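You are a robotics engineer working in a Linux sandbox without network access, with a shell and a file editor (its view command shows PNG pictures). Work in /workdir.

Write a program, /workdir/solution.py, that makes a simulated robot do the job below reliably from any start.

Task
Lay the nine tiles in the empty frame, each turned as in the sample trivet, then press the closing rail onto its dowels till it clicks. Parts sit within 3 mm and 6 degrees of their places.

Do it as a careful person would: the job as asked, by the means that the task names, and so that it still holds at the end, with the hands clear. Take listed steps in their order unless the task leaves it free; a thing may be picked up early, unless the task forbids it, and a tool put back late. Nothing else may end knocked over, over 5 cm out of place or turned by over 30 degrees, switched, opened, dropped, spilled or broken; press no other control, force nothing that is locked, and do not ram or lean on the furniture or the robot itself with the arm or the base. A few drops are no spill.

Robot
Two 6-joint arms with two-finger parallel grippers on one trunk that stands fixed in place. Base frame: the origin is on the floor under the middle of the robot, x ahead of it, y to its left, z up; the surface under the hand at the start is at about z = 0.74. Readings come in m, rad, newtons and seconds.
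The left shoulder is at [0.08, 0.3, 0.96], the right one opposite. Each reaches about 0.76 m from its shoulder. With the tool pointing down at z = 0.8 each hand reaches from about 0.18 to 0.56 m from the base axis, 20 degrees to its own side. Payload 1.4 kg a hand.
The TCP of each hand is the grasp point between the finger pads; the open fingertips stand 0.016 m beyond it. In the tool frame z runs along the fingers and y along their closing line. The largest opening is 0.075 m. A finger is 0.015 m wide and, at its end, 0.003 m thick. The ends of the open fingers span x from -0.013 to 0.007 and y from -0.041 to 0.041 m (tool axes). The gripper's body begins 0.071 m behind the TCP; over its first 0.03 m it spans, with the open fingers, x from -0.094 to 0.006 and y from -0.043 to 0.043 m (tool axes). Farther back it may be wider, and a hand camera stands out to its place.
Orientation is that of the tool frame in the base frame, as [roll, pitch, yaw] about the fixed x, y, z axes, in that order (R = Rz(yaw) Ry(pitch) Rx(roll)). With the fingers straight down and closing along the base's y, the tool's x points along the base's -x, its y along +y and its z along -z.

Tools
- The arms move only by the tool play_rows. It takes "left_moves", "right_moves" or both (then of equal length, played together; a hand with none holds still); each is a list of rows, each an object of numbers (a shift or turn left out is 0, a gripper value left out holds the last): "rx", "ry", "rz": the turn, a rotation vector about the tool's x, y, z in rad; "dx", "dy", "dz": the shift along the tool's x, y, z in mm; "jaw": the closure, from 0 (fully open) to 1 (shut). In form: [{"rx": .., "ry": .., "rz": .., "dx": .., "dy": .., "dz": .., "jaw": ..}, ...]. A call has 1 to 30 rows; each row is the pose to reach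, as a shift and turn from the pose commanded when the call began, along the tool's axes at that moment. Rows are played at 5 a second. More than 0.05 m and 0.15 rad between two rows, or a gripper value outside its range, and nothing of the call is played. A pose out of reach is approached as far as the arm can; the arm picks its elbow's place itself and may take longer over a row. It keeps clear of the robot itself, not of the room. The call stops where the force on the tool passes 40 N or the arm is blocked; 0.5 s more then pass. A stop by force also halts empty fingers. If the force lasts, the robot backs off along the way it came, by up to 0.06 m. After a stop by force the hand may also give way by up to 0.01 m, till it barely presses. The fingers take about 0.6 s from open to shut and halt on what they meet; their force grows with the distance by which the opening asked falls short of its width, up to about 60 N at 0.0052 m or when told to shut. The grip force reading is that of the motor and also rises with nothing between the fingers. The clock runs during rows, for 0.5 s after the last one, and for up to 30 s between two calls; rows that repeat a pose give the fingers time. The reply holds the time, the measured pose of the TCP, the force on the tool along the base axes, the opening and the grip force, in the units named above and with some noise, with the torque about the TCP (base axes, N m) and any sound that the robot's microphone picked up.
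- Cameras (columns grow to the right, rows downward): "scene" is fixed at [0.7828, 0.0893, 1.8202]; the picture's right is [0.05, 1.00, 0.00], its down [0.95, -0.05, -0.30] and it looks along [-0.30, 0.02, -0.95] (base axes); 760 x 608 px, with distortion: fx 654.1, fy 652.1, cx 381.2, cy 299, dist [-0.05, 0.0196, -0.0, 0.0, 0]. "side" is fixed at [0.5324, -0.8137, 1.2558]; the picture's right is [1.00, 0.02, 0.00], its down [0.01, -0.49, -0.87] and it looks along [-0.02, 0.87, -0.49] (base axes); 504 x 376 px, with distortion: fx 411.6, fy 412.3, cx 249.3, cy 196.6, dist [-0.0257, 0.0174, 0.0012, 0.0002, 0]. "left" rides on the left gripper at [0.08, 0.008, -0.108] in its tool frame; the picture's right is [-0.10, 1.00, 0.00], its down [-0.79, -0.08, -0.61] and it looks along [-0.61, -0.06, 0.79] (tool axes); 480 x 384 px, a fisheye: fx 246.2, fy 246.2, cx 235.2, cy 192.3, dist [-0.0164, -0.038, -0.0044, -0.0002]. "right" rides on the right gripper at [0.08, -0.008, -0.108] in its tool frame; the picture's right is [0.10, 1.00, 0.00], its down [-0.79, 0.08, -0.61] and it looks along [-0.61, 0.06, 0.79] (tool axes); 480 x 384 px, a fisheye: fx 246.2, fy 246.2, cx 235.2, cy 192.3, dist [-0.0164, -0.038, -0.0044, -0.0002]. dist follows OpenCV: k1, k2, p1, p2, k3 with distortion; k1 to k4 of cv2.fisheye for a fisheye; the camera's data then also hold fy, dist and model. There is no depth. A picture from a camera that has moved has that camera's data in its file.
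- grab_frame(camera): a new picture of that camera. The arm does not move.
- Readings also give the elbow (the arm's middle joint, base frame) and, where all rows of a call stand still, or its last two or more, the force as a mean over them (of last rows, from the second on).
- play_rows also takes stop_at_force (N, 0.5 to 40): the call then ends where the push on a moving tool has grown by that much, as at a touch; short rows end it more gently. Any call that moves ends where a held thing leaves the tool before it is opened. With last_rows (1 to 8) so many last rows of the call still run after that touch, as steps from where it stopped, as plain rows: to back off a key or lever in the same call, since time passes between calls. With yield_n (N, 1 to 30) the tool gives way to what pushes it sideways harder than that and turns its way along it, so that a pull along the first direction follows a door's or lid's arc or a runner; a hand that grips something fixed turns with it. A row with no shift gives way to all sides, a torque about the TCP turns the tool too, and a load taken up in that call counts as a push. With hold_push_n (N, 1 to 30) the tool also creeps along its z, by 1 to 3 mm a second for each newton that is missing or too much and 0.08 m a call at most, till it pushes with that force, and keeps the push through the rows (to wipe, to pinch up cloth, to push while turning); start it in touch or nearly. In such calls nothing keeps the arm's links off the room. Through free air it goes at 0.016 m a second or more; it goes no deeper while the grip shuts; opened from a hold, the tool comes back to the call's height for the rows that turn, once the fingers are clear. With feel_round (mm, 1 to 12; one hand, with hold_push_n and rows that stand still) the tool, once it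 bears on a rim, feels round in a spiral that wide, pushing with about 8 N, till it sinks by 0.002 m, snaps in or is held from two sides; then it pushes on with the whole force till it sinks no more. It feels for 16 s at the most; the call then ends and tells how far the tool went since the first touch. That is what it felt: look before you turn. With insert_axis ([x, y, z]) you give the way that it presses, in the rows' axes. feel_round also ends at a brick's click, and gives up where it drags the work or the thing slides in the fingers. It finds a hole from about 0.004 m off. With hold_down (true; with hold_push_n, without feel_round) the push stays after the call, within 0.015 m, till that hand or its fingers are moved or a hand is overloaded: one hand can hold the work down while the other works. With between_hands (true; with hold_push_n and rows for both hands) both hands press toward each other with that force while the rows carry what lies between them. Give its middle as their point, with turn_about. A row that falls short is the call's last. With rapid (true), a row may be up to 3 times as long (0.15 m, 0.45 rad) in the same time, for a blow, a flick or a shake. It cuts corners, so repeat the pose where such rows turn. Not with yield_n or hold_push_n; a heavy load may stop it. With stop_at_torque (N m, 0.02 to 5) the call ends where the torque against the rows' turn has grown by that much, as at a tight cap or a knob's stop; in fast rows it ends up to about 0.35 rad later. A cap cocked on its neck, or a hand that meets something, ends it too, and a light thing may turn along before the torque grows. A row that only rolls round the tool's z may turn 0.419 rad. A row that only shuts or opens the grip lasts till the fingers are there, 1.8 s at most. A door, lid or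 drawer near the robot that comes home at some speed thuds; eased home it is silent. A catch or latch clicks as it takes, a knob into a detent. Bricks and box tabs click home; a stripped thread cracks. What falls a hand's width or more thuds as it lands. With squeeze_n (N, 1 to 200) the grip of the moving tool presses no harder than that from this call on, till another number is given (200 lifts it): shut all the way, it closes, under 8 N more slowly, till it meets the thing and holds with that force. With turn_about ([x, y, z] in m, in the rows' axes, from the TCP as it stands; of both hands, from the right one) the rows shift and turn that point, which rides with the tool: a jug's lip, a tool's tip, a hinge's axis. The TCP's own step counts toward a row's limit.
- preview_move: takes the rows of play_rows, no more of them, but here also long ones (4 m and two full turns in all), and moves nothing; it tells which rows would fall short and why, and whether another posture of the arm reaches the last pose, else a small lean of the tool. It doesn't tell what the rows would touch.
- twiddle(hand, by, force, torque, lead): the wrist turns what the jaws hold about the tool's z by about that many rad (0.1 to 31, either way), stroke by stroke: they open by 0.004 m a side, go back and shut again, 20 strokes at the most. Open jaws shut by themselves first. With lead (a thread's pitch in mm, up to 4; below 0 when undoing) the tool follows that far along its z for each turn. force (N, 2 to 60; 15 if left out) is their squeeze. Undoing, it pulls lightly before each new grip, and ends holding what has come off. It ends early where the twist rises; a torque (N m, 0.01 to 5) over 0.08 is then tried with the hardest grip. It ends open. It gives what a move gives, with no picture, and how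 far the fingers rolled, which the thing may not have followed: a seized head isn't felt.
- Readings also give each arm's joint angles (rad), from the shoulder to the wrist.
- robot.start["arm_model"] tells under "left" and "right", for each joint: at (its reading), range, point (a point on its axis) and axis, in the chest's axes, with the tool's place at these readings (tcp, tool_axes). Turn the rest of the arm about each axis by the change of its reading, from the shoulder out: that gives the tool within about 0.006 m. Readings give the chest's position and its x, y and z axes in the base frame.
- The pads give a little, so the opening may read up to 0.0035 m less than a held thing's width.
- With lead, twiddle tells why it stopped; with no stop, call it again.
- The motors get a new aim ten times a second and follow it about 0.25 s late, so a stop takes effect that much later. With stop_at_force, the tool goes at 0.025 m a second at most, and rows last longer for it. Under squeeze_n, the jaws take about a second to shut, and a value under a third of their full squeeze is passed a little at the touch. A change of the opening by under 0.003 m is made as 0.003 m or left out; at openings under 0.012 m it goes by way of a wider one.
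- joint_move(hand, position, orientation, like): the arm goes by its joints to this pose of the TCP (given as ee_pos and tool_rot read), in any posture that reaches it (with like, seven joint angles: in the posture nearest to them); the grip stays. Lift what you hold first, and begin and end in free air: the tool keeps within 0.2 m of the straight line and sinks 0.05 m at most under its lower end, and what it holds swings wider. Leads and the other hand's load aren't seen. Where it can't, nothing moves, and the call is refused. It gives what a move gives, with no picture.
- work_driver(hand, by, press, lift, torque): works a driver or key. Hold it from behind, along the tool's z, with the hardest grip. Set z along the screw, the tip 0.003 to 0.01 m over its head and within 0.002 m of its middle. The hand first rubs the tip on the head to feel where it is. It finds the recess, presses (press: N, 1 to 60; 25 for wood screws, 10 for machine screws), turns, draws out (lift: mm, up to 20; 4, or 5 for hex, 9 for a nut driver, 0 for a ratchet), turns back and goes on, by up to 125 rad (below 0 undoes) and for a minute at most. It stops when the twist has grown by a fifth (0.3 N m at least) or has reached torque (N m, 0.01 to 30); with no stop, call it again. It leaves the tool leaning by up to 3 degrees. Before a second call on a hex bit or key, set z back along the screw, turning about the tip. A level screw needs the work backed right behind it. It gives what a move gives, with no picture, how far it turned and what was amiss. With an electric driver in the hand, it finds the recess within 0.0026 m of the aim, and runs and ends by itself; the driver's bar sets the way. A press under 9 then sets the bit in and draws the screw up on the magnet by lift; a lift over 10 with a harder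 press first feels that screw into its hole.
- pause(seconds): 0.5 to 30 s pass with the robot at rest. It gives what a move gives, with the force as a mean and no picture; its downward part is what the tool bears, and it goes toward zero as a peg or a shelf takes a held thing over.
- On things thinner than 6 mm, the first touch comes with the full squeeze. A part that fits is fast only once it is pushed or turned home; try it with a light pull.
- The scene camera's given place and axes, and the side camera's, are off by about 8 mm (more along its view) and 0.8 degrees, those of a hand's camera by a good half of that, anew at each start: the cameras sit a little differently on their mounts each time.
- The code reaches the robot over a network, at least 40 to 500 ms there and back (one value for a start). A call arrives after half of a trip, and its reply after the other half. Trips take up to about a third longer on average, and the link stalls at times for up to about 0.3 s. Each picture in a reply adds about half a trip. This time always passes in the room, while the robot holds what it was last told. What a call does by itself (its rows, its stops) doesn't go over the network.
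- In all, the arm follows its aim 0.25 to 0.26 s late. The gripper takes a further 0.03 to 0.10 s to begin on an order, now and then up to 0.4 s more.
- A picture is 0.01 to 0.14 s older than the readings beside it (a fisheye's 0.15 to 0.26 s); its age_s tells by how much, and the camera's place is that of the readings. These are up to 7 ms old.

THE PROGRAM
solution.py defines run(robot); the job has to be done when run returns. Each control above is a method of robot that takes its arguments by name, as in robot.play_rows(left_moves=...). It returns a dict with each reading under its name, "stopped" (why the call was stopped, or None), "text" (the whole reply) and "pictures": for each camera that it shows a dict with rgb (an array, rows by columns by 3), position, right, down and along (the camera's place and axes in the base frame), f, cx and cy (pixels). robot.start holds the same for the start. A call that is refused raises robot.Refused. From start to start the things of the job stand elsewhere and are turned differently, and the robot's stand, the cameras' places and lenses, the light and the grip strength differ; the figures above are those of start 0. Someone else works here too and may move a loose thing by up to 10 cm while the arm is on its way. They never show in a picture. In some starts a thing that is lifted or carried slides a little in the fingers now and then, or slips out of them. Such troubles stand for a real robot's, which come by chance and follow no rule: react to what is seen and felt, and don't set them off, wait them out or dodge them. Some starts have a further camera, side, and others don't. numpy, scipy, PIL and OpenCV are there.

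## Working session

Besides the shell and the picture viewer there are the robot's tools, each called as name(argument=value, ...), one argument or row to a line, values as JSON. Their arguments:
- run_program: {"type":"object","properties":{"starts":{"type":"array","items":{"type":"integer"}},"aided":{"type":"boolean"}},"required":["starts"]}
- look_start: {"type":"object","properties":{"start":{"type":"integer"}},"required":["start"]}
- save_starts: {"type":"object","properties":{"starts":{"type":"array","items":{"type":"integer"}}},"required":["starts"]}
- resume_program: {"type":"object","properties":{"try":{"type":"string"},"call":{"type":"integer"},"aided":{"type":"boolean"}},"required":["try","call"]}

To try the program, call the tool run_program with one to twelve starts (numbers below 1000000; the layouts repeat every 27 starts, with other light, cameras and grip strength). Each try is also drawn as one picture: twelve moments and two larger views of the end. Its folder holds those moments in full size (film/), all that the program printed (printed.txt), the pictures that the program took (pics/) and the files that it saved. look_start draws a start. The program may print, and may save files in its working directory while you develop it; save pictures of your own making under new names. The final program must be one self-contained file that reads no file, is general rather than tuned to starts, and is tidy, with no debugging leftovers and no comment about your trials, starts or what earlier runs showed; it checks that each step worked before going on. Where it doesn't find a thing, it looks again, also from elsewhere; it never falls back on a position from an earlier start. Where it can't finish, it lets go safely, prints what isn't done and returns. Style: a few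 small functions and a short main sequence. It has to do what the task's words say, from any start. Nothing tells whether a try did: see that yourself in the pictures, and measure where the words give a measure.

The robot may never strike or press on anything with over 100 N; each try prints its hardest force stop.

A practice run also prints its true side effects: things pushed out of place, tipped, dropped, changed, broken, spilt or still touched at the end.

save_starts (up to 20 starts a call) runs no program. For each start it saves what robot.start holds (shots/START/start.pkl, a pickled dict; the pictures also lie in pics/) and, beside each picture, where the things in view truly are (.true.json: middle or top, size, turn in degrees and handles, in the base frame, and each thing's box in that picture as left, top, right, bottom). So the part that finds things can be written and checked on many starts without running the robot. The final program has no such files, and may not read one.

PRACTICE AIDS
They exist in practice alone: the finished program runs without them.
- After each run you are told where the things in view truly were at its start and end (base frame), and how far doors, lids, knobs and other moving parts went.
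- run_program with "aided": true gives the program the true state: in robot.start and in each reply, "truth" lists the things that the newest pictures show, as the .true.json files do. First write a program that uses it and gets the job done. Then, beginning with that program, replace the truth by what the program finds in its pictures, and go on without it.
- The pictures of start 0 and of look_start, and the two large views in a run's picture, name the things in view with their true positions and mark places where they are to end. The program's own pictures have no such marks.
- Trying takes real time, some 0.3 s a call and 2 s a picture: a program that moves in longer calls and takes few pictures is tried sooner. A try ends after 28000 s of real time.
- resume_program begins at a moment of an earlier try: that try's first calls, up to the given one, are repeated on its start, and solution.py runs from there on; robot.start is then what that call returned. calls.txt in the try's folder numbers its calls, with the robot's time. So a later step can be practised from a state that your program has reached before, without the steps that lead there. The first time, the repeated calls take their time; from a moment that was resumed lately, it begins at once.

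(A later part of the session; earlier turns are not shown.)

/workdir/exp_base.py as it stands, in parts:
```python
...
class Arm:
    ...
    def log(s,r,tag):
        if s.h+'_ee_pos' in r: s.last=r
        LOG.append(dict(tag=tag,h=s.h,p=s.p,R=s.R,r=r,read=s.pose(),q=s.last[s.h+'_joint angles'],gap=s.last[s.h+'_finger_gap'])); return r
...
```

run_program(
  starts=[6,13,24],
  aided=true,
)

```text
start 6: the program ran to its end; ended at 58 s after 72 calls; force stops 0; side effects: none; picture: runs/007_start6/film.png
truly, at the start (base frame, m): green tile middle [0.435, 0.293, 0.745], turned -1.0 degrees; yellow tile middle [0.467, -0.404, 0.745], turned 6.0 degrees; blue tile middle [0.471, 0.165, 0.745], turned -167.0 degrees; yellow tile middle [0.295, -0.179, 0.745], turned 145.0 degrees; blue tile middle [0.633, -0.352, 0.745], turned -35.0 degrees; yellow tile middle [0.312, 0.042, 0.745], turned -54.0 degrees; blue tile middle [0.461, 0.094, 0.745], turned -177.0 degrees; yellow tile middle [0.269, 0.252, 0.745], turned 19.0 degrees; blue tile middle [0.631, 0.187, 0.745], turned -67.0 degrees; closing rail middle [0.471, -0.275, 0.745], turned -158.0 degrees; empty trivet frame middle [0.48, -0.05, 0.75], turned -90.0 degrees
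truly, at the end (base frame, m): green tile middle [0.511, 0.265, 0.745], turned -3.0 degrees; yellow tile middle [0.44, -0.403, 0.745], turned 7.0 degrees; blue tile middle [0.471, 0.165, 0.745], turned -167.0 degrees; yellow tile middle [0.295, -0.179, 0.745], turned 145.0 degrees; blue tile middle [0.633, -0.352, 0.745], turned -35.0 degrees; yellow tile middle [0.312, 0.042, 0.745], turned -54.0 degrees; blue tile middle [0.461, 0.094, 0.745], turned -177.0 degrees; yellow tile middle [0.269, 0.252, 0.745], turned 19.0 degrees; blue tile middle [0.631, 0.187, 0.745], turned -67.0 degrees; closing rail middle [0.471, -0.275, 0.745], turned -158.0 degrees; empty trivet frame middle [0.506, -0.051, 0.75], turned -90.0 degrees
 -50. 755.] read [356.2 -45.7 761.6] F [-3.8, -1.0, 2.1] gap 0.0 None []
push 36.7 cmd [375. -50. 755.] read [370.1 -47.3 758.6] F [-5.6, -1.8, 1.5] gap 0.0 None []
push 37.7 cmd [385. -50. 755.] read [374.5 -48.3 759.9] F [-6.7, -2.2, 1.6] gap 0.0 None []
push 38.7 cmd [395. -50. 755.] read [380.6 -49.1 761.1] F [-7.6, -2.2, 2.4] gap 0.0 None []
push 39.6 cmd [405. -50. 755.] read [387.5 -49.5 761.9] F [-9.8, -4.4, 3.8] gap 0.0 None []
push 40.6 cmd [415. -50. 755.] read [395.5 -49.5 763.6] F [-6.9, -2.5, 2.1] gap 0.0 None []
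push 41.6 cmd [425. -50. 755.] read [403.4 -49.  764.2] F [-8.1, -2.2, 3.2] gap 0.0 None []
[('empty trivet frame', [0.506, -0.051, 0.75], -90.0)]
{'name': 'yellow tile', 'centre': [0.467, -0.404, 0.745], 'size': [0.05, 0.05, 0.011], 'yaw': 6.0, 'tilt': 0, 'foot_top_z': [0.74, 0.751]}
down 45.7 cmd [ 467. -404.  775.] read [ 469.5 -405.8  782.7] F [0.3, 0.4, 2.1] gap 0.0 None []
down 46.5 cmd [ 467. -404.  770.] read [ 468.7 -405.8  776.9] F [-1.3, -0.5, 1.4] gap 0.0 None []
down 47.4 cmd [ 467. -404.  765.] read [ 469.2 -405.9  772.4] F [-1.3, -0.6, 1.6] gap 0.0 None []
down 48.2 cmd [ 467. -404.  760.] read [ 469.  -405.8  767.6] F [0.0, 0.0, 1.9] gap 0.0 None []
down 49.0 cmd [ 467. -404.  755.] read [ 469.1 -405.8  766. ] F [-0.8, -0.4, 3.1] gap 0.0 None []
down 49.9 cmd [ 467. -404.  750.] read [ 469.2 -405.8  765.6] F [-1.4, -0.3, 4.7] gap 0.0 None []
down 50.7 cmd [ 467. -404.  745.] read [ 469.1 -406.   765.1] F [-1.7, -0.1, 6.9] gap 0.0 None []
down 51.5 cmd [ 467. -404.  740.] read [ 469.1 -406.   764.7] F [-3.1, 0.8, 9.1] gap 0.0 None []
drag 52.8 cmd [ 457. -404.  740.] read [ 468.5 -406.6  764.9] F [4.1, -0.8, 10.2] gap 0.0 None []
drag 53.8 cmd [ 447. -404.  740.] read [ 467.4 -407.7  765.3] F [5.2, -0.2, 10.9] gap 0.0 None []
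drag 54.6 cmd [ 437. -404.  740.] read [ 466.2 -408.1  765.8] F [7.2, -0.5, 9.5] gap 0.0 None []
drag 55.7 cmd [ 427. -404.  740.] read [ 464.6 -408.5  766.2] F [6.5, 0.0, 10.6] gap 0.0 None []
drag 56.7 cmd [ 417. -404.  740.] read [ 462.8 -408.4  766.6] F [6.3, 1.2, 10.3] gap 0.0 None []
[('green tile', [0.511, 0.265, 0.745], -3.0), ('yellow tile', [0.44, -0.403, 0.745], 7.0), ('blue tile', [0.471, 0.165, 0.745], -167.0), ('yellow tile', [0.295, -0.179, 0.745], 145.0), ('blue tile', [0.633, -0.352, 0.745], -35.0), ('yellow tile', [0.312, 0.042, 0.745], -54.0), ('blue tile', [0.461, 0.094, 0.745], -177.0), ('yellow tile', [0.269, 0.252, 0.745], 19.0), ('blue tile', [0.631, 0.187, 0.745], -67.0)]

start 13: the program ran to its end; ended at 52 s after 60 calls; force stops 0; side effects: none; picture: runs/007_start13/film.png
truly, at the start (base frame, m): green tile middle [0.523, 0.106, 0.745], turned 33.0 degrees; yellow tile middle [0.548, -0.222, 0.745], turned 162.0 degrees; blue tile middle [0.646, 0.215, 0.745], turned 150.0 degrees; yellow tile middle [0.325, -0.204, 0.745], turned 39.0 degrees; blue tile middle [0.604, -0.332, 0.745], turned -21.0 degrees; yellow tile middle [0.391, 0.113, 0.745], turned -15.0 degrees; blue tile middle [0.336, -0.104, 0.745], turned -170.0 degrees; yellow tile middle [0.417, 0.264, 0.745], turned -95.0 degrees; blue tile middle [0.549, 0.349, 0.745], turned 77.0 degrees; closing rail middle [0.308, -0.361, 0.745], turned 49.0 degrees; empty trivet frame middle [0.48, -0.05, 0.75], turned -90.0 degrees
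truly, at the end (base frame, m): green tile middle [0.523, 0.106, 0.745], turned 33.0 degrees; yellow tile middle [0.548, -0.222, 0.745], turned 162.0 degrees; blue tile middle [0.646, 0.215, 0.745], turned 150.0 degrees; yellow tile middle [0.299, -0.206, 0.745], turned 40.0 degrees; blue tile middle [0.604, -0.332, 0.745], turned -21.0 degrees; yellow tile middle [0.391, 0.113, 0.745], turned -15.0 degrees; blue tile middle [0.336, -0.104, 0.745], turned -170.0 degrees; yellow tile middle [0.417, 0.264, 0.745], turned -95.0 degrees; blue tile middle [0.549, 0.349, 0.745], turned 77.0 degrees; closing rail middle [0.308, -0.361, 0.745], turned 49.0 degrees; empty trivet frame middle [0.504, -0.052, 0.75], turned -90.0 degrees
] read [355.7 -47.2 763.7] F [-2.5, -1.5, 1.6] gap 0.0 None []
push 29.6 cmd [375. -50. 755.] read [374.7 -47.4 759.7] F [-3.8, -2.0, 1.1] gap 0.0 None []
push 30.7 cmd [385. -50. 755.] read [376.8 -48.  760.4] F [-6.4, -1.3, 0.4] gap 0.0 None []
push 31.8 cmd [395. -50. 755.] read [381.2 -49.2 761.6] F [-6.9, -2.3, 1.6] gap 0.0 None []
push 32.6 cmd [405. -50. 755.] read [386.9 -50.2 762.2] F [-8.1, -2.4, 3.0] gap 0.0 None []
push 33.7 cmd [415. -50. 755.] read [395.2 -50.2 764.2] F [-8.4, -2.7, 2.1] gap 0.0 None []
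push 34.7 cmd [425. -50. 755.] read [406.1 -49.8 765.2] F [-8.9, -3.7, 2.8] gap 0.0 None []
[('empty trivet frame', [0.504, -0.052, 0.75], -90.0)]
{'name': 'yellow tile', 'centre': [0.325, -0.204, 0.745], 'size': [0.05, 0.05, 0.011], 'yaw': 39.0, 'tilt': 0, 'foot_top_z': [0.74, 0.751]}
down 38.7 cmd [ 325. -204.  775.] read [ 326.7 -201.4  779.9] F [-0.6, -0.3, 3.2] gap 0.0 None []
down 39.6 cmd [ 325. -204.  770.] read [ 326.9 -201.   775.4] F [-1.2, 0.2, 1.4] gap 0.0 None []
down 40.5 cmd [ 325. -204.  765.] read [ 327.4 -200.7  770. ] F [-0.1, 0.3, 2.7] gap 0.0 None []
down 41.3 cmd [ 325. -204.  760.] read [ 327.3 -200.4  765.8] F [-1.1, -0.1, 4.5] gap 0.0 None []
down 42.2 cmd [ 325. -204.  755.] read [ 327.4 -200.7  765.5] F [-0.1, -0.2, 6.5] gap 0.0 None []
down 43.0 cmd [ 325. -204.  750.] read [ 327.6 -201.   765.4] F [-1.8, 0.0, 10.9] gap 0.0 None []
down 43.9 cmd [ 325. -204.  745.] read [ 327.5 -200.7  765.1] F [-2.6, 0.0, 15.4] gap 0.0 None []
down 44.8 cmd [ 325. -204.  740.] read [ 327.7 -200.5  764.6] F [-3.5, -1.0, 19.2] gap 0.0 None []
drag 46.1 cmd [ 315. -204.  740.] read [ 326.4 -199.4  764.8] F [2.5, -0.3, 19.8] gap 0.0 None []
drag 47.1 cmd [ 305. -204.  740.] read [ 325.3 -199.2  764.5] F [3.2, -1.0, 21.3] gap 0.0 None []
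drag 48.0 cmd [ 295. -204.  740.] read [ 322.5 -199.2  764.2] F [5.4, -1.1, 21.5] gap 0.0 None []
drag 49.0 cmd [ 285. -204.  740.] read [ 321.3 -198.7  764.1] F [4.5, -3.1, 22.3] gap 0.0 None []
drag 50.1 cmd [ 275. -204.  740.] read [ 320.1 -198.2  764.2] F [5.2, -3.0, 22.2] gap 0.0 None []
[('green tile', [0.523, 0.106, 0.745], 33.0), ('yellow tile', [0.548, -0.222, 0.745], 162.0), ('blue tile', [0.646, 0.215, 0.745], 150.0), ('yellow tile', [0.299, -0.206, 0.745], 40.0), ('blue tile', [0.604, -0.332, 0.745], -21.0), ('yellow tile', [0.391, 0.113, 0.745], -15.0), ('blue tile', [0.336, -0.104, 0.745], -170.0), ('yellow tile', [0.417, 0.264, 0.745], -95.0), ('blue tile', [0.549, 0.349, 0.745], 77.0)]

start 24: the program ran to its end; ended at 62 s after 60 calls; force stops 0; side effects: none; picture: runs/007_start24/film.png
truly, at the start (base frame, m): green tile middle [0.517, 0.118, 0.745], turned -66.0 degrees; yellow tile middle [0.399, -0.314, 0.745], turned 166.0 degrees; blue tile middle [0.449, 0.273, 0.745], turned -43.0 degrees; yellow tile middle [0.66, -0.241, 0.745], turned -1.0 degrees; blue tile middle [0.611, -0.334, 0.745], turned 107.0 degrees; yellow tile middle [0.646, 0.175, 0.745], turned 108.0 degrees; blue tile middle [0.332, 0.13, 0.745], turned 1.0 degrees; yellow tile middle [0.548, 0.235, 0.745], turned -141.0 degrees; blue tile middle [0.436, 0.14, 0.745], turned -14.0 degrees; closing rail middle [0.498, -0.209, 0.745], turned -23.0 degrees; empty trivet frame middle [0.48, -0.05, 0.75], turned -90.0 degrees
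truly, at the end (base frame, m): green tile middle [0.517, 0.118, 0.745], turned -66.0 degrees; yellow tile middle [0.371, -0.313, 0.745], turned 166.0 degrees; blue tile middle [0.449, 0.273, 0.745], turned -43.0 degrees; yellow tile middle [0.66, -0.241, 0.745], turned -1.0 degrees; blue tile middle [0.611, -0.334, 0.745], turned 107.0 degrees; yellow tile middle [0.646, 0.175, 0.745], turned 108.0 degrees; blue tile middle [0.332, 0.13, 0.745], turned 1.0 degrees; yellow tile middle [0.548, 0.235, 0.745], turned -141.0 degrees; blue tile middle [0.436, 0.14, 0.745], turned -14.0 degrees; closing rail middle [0.498, -0.209, 0.745], turned -23.0 degrees; empty trivet frame middle [0.505, -0.049, 0.75], turned -89.0 degrees
. 755.] read [357.7 -49.  761.5] F [0.2, -0.6, 2.4] gap 0.0 None []
push 35.5 cmd [375. -50. 755.] read [370.9 -48.5 758.5] F [-7.5, -3.3, 1.4] gap 0.0 None []
push 36.7 cmd [385. -50. 755.] read [375.5 -49.6 759.6] F [-9.8, -3.8, 3.0] gap 0.0 None []
push 37.9 cmd [395. -50. 755.] read [380.5 -50.3 760.3] F [-9.6, -4.5, 2.7] gap 0.0 None []
push 39.0 cmd [405. -50. 755.] read [388.2 -50.4 762.2] F [-11.0, -3.0, 3.7] gap 0.0 None []
push 40.3 cmd [415. -50. 755.] read [395.7 -50.2 763.4] F [-8.9, -3.4, 3.3] gap 0.0 None []
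push 41.5 cmd [425. -50. 755.] read [405.8 -49.9 764.3] F [-5.3, -0.4, 2.2] gap 0.0 None []
[('empty trivet frame', [0.505, -0.049, 0.75], -89.0)]
{'name': 'yellow tile', 'centre': [0.399, -0.314, 0.745], 'size': [0.05, 0.05, 0.011], 'yaw': 166.0, 'tilt': 0, 'foot_top_z': [0.74, 0.751]}
down 46.2 cmd [ 399. -314.  775.] read [ 401.4 -315.4  781.5] F [-1.1, 0.1, 1.5] gap 0.0 None []
down 47.3 cmd [ 399. -314.  770.] read [ 401.4 -315.   776. ] F [-0.4, -0.4, 1.4] gap 0.0 None []
down 48.3 cmd [ 399. -314.  765.] read [ 401.6 -315.1  770.6] F [1.3, -1.0, 2.4] gap 0.0 None []
down 49.2 cmd [ 399. -314.  760.] read [ 401.5 -315.1  765.6] F [-0.2, -1.0, 1.0] gap 0.0 None []
down 50.2 cmd [ 399. -314.  755.] read [ 401.7 -315.1  765.1] F [-0.4, -1.0, 4.0] gap 0.0 None []
down 51.3 cmd [ 399. -314.  750.] read [ 401.9 -315.1  764.3] F [-1.6, 0.1, 7.7] gap 0.0 None []
down 52.3 cmd [ 399. -314.  745.] read [ 401.5 -315.   763.6] F [-1.5, -0.4, 9.4] gap 0.0 None []
down 53.3 cmd [ 399. -314.  740.] read [ 401.6 -315.2  762.9] F [-2.6, -1.0, 12.9] gap 0.0 None []
drag 55.0 cmd [ 389. -314.  740.] read [ 401.4 -315.1  763.3] F [5.1, -0.7, 14.5] gap 0.0 None []
drag 56.2 cmd [ 379. -314.  740.] read [ 400.4 -315.   763.7] F [4.0, 0.1, 14.6] gap 0.0 None []
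drag 57.6 cmd [ 369. -314.  740.] read [ 399.6 -315.3  764.5] F [5.6, -0.3, 13.8] gap 0.0 None []
drag 58.6 cmd [ 359. -314.  740.] read [ 398.4 -315.1  765.1] F [6.0, 0.8, 14.4] gap 0.0 None []
drag 59.8 cmd [ 349. -314.  740.] read [ 395.1 -315.1  764.8] F [4.7, -0.1, 14.9] gap 0.0 None []
[('green tile', [0.517, 0.118, 0.745], -66.0), ('yellow tile', [0.371, -0.313, 0.745], 166.0), ('blue tile', [0.449, 0.273, 0.745], -43.0), ('yellow tile', [0.66, -0.241, 0.745], -1.0), ('blue tile', [0.611, -0.334, 0.745], 107.0), ('yellow tile', [0.646, 0.175, 0.745], 108.0), ('blue tile', [0.332, 0.13, 0.745], 1.0), ('yellow tile', [0.548, 0.235, 0.745], -141.0), ('blue tile', [0.436, 0.14, 0.745], -14.0)]
```

```bash
cd /workdir; cat > vis0.py <<'E'
import numpy as np,cv2,pickle
from scipy.spatial.transform import Rotation as Ro
def proj(c,X):
    x,y,z=X[...,0],X[...,1],X[...,2]; d=c['dist']
    if c['model']=='fisheye':
        r=np.hypot(x,y)+1e-12; t=np.arctan2(r,z); t2=t*t
        s=t*(1+t2*(d[0]+t2*(d[1]+t2*(d[2]+t2*d[3]))))/r; u,v=x*s,y*s
    else:
        a,b=x/z,y/z; r2=a*a+b*b; s=1+r2*(d[0]+r2*(d[1]+r2*d[4]))
        u=a*s+2*d[2]*a*b+d[3]*(r2+2*a*a); v=b*s+d[2]*(r2+2*b*b)+2*d[3]*a*b
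    return np.stack([c['f']*u+c['cx'],c['fy']*v+c['cy']],-1)
def camT(c):
    T=np.eye(4);u,_,vt=np.linalg.svd(np.array([c['right'],c['down'],c['along']]).T);T[:3,:3]=u@vt;T[:3,3]=c['position'];return T
def rectify(c,Tco,half,res):
    g=np.arange(-half,half+res/2,res);X,Y=np.meshgrid(g,-g)
    P=np.stack([X,Y,0*X],-1)@Tco[:3,:3].T+Tco[:3,3]
    uv=proj(c,P).astype(np.float32)
    return cv2.remap(c['rgb'],uv[...,0],uv[...,1],cv2.INTER_CUBIC)
def pose(p,yaw):
    T=np.eye(4);T[:3,:3]=Ro.from_euler('z',yaw).as_matrix();T[:3,3]=p;return T
E
python3 - <<'E'
from vis0 import *
rows=[]
for s in [24,13]:
    st,L=pickle.load(open(f'runs/007_start{s}/log.pkl','rb'))
    for e in L:
        k=e['tag'][3:]
        if e['tag'].startswith('pic') and k in('green','blue','yellow'):
            c=list(e['r']['pictures'].values())[0]
            t=min([t for t in e['r']['truth'] if k in t['name']],key=lambda t:np.linalg.norm(t['centre']-e['p']))
            T=np.linalg.inv(camT(c))@pose(t['centre'][:2]+[0.751],np.radians(t['yaw']))
            rows.append((k,rectify(c,T,0.05,0.00025)))
print([k for k,_ in rows])
ims=[i for k,i in rows]
while len(ims)%4: ims.append(ims[0]*0)
cv2.imwrite('v/a.png',np.vstack([np.hstack(ims[i:i+4]) for i in range(0,len(ims),4)])[:,:,::-1])
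E
```

```text
['blue', 'blue', 'blue', 'yellow', 'yellow', 'yellow']
```

View /workdir/v/a.png

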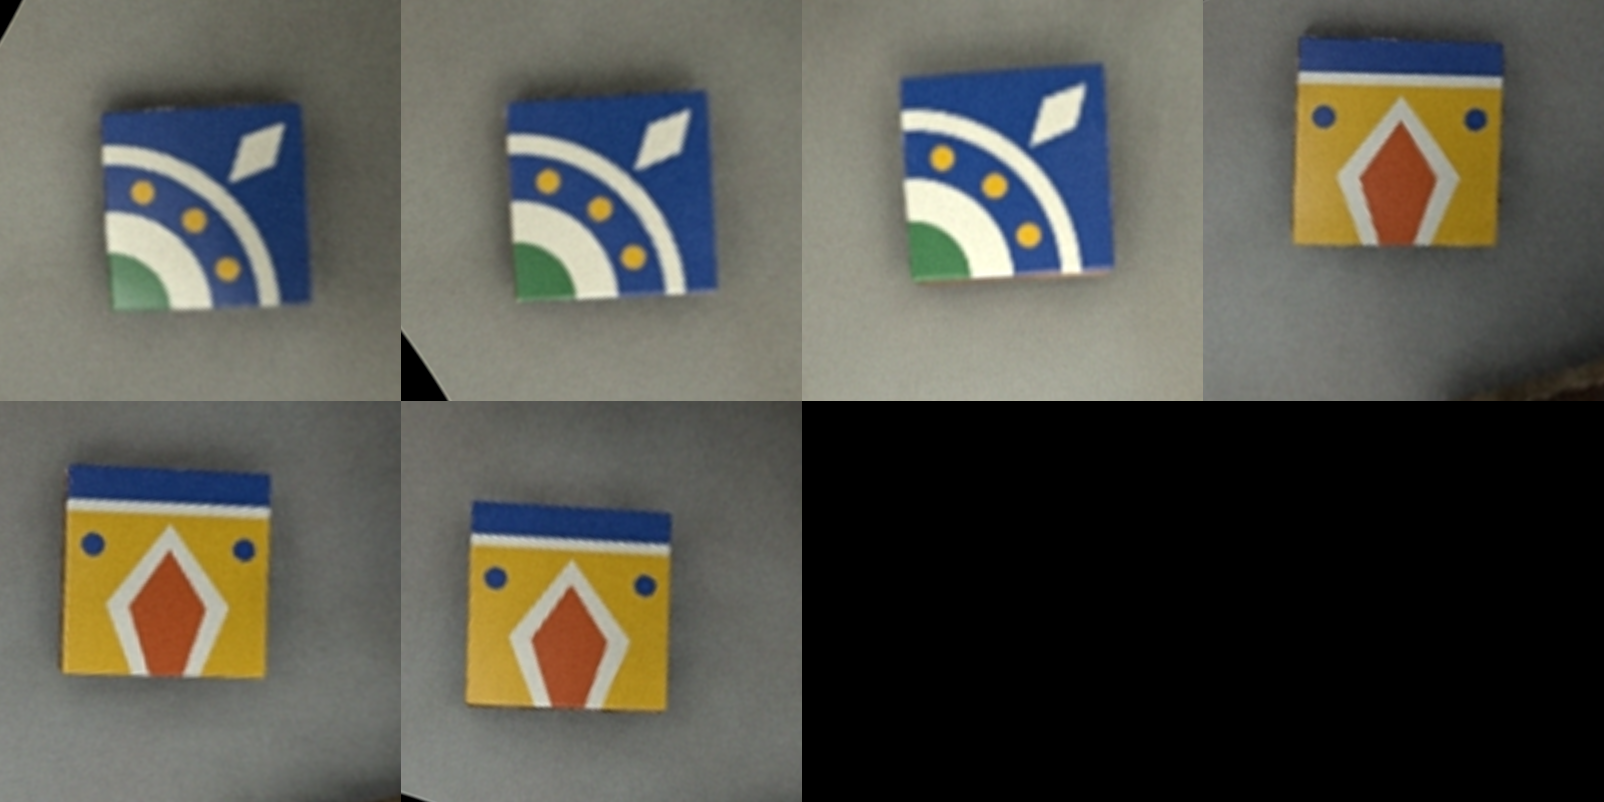

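```bash
cd /workdir; python3 - <<'E'
from vis0 import *
st,L=pickle.load(open(f'runs/007_start6/log.pkl','rb'))
P=[(e['tag'],list(e['r']['pictures'].values())[0]) for e in L if e['tag'].startswith('pic')]
print([(i,t) for i,(t,_) in enumerate(P)])
ims=[P[i][1]['rgb'] for i in [0,1,9,10,12,14,15,16,17,18,20,21] if i<len(P)]
while len(ims)%4: ims.append(ims[0]*0)
cv2.imwrite('v/a.png',np.vstack([np.hstack(ims[i:i+4]) for i in range(0,len(ims),4)])[:,:,::-1])
E
```

```text
[(0, 'picgreen'), (1, 'picgreen'), (2, 'picgreen'), (3, 'picblue'), (4, 'picblue'), (5, 'picblue'), (6, 'picyellow'), (7, 'picyellow'), (8, 'picyellow'), (9, 'picframe'), (10, 'picframe'), (11, 'picframe'), (12, 'picframe'), (13, 'picframe'), (14, 'picframe'), (15, 'picframe'), (16, 'picframe'), (17, 'picframe'), (18, 'picrail'), (19, 'picrail'), (20, 'picpush'), (21, 'picdrag'), (22, 'picdrag')]
```

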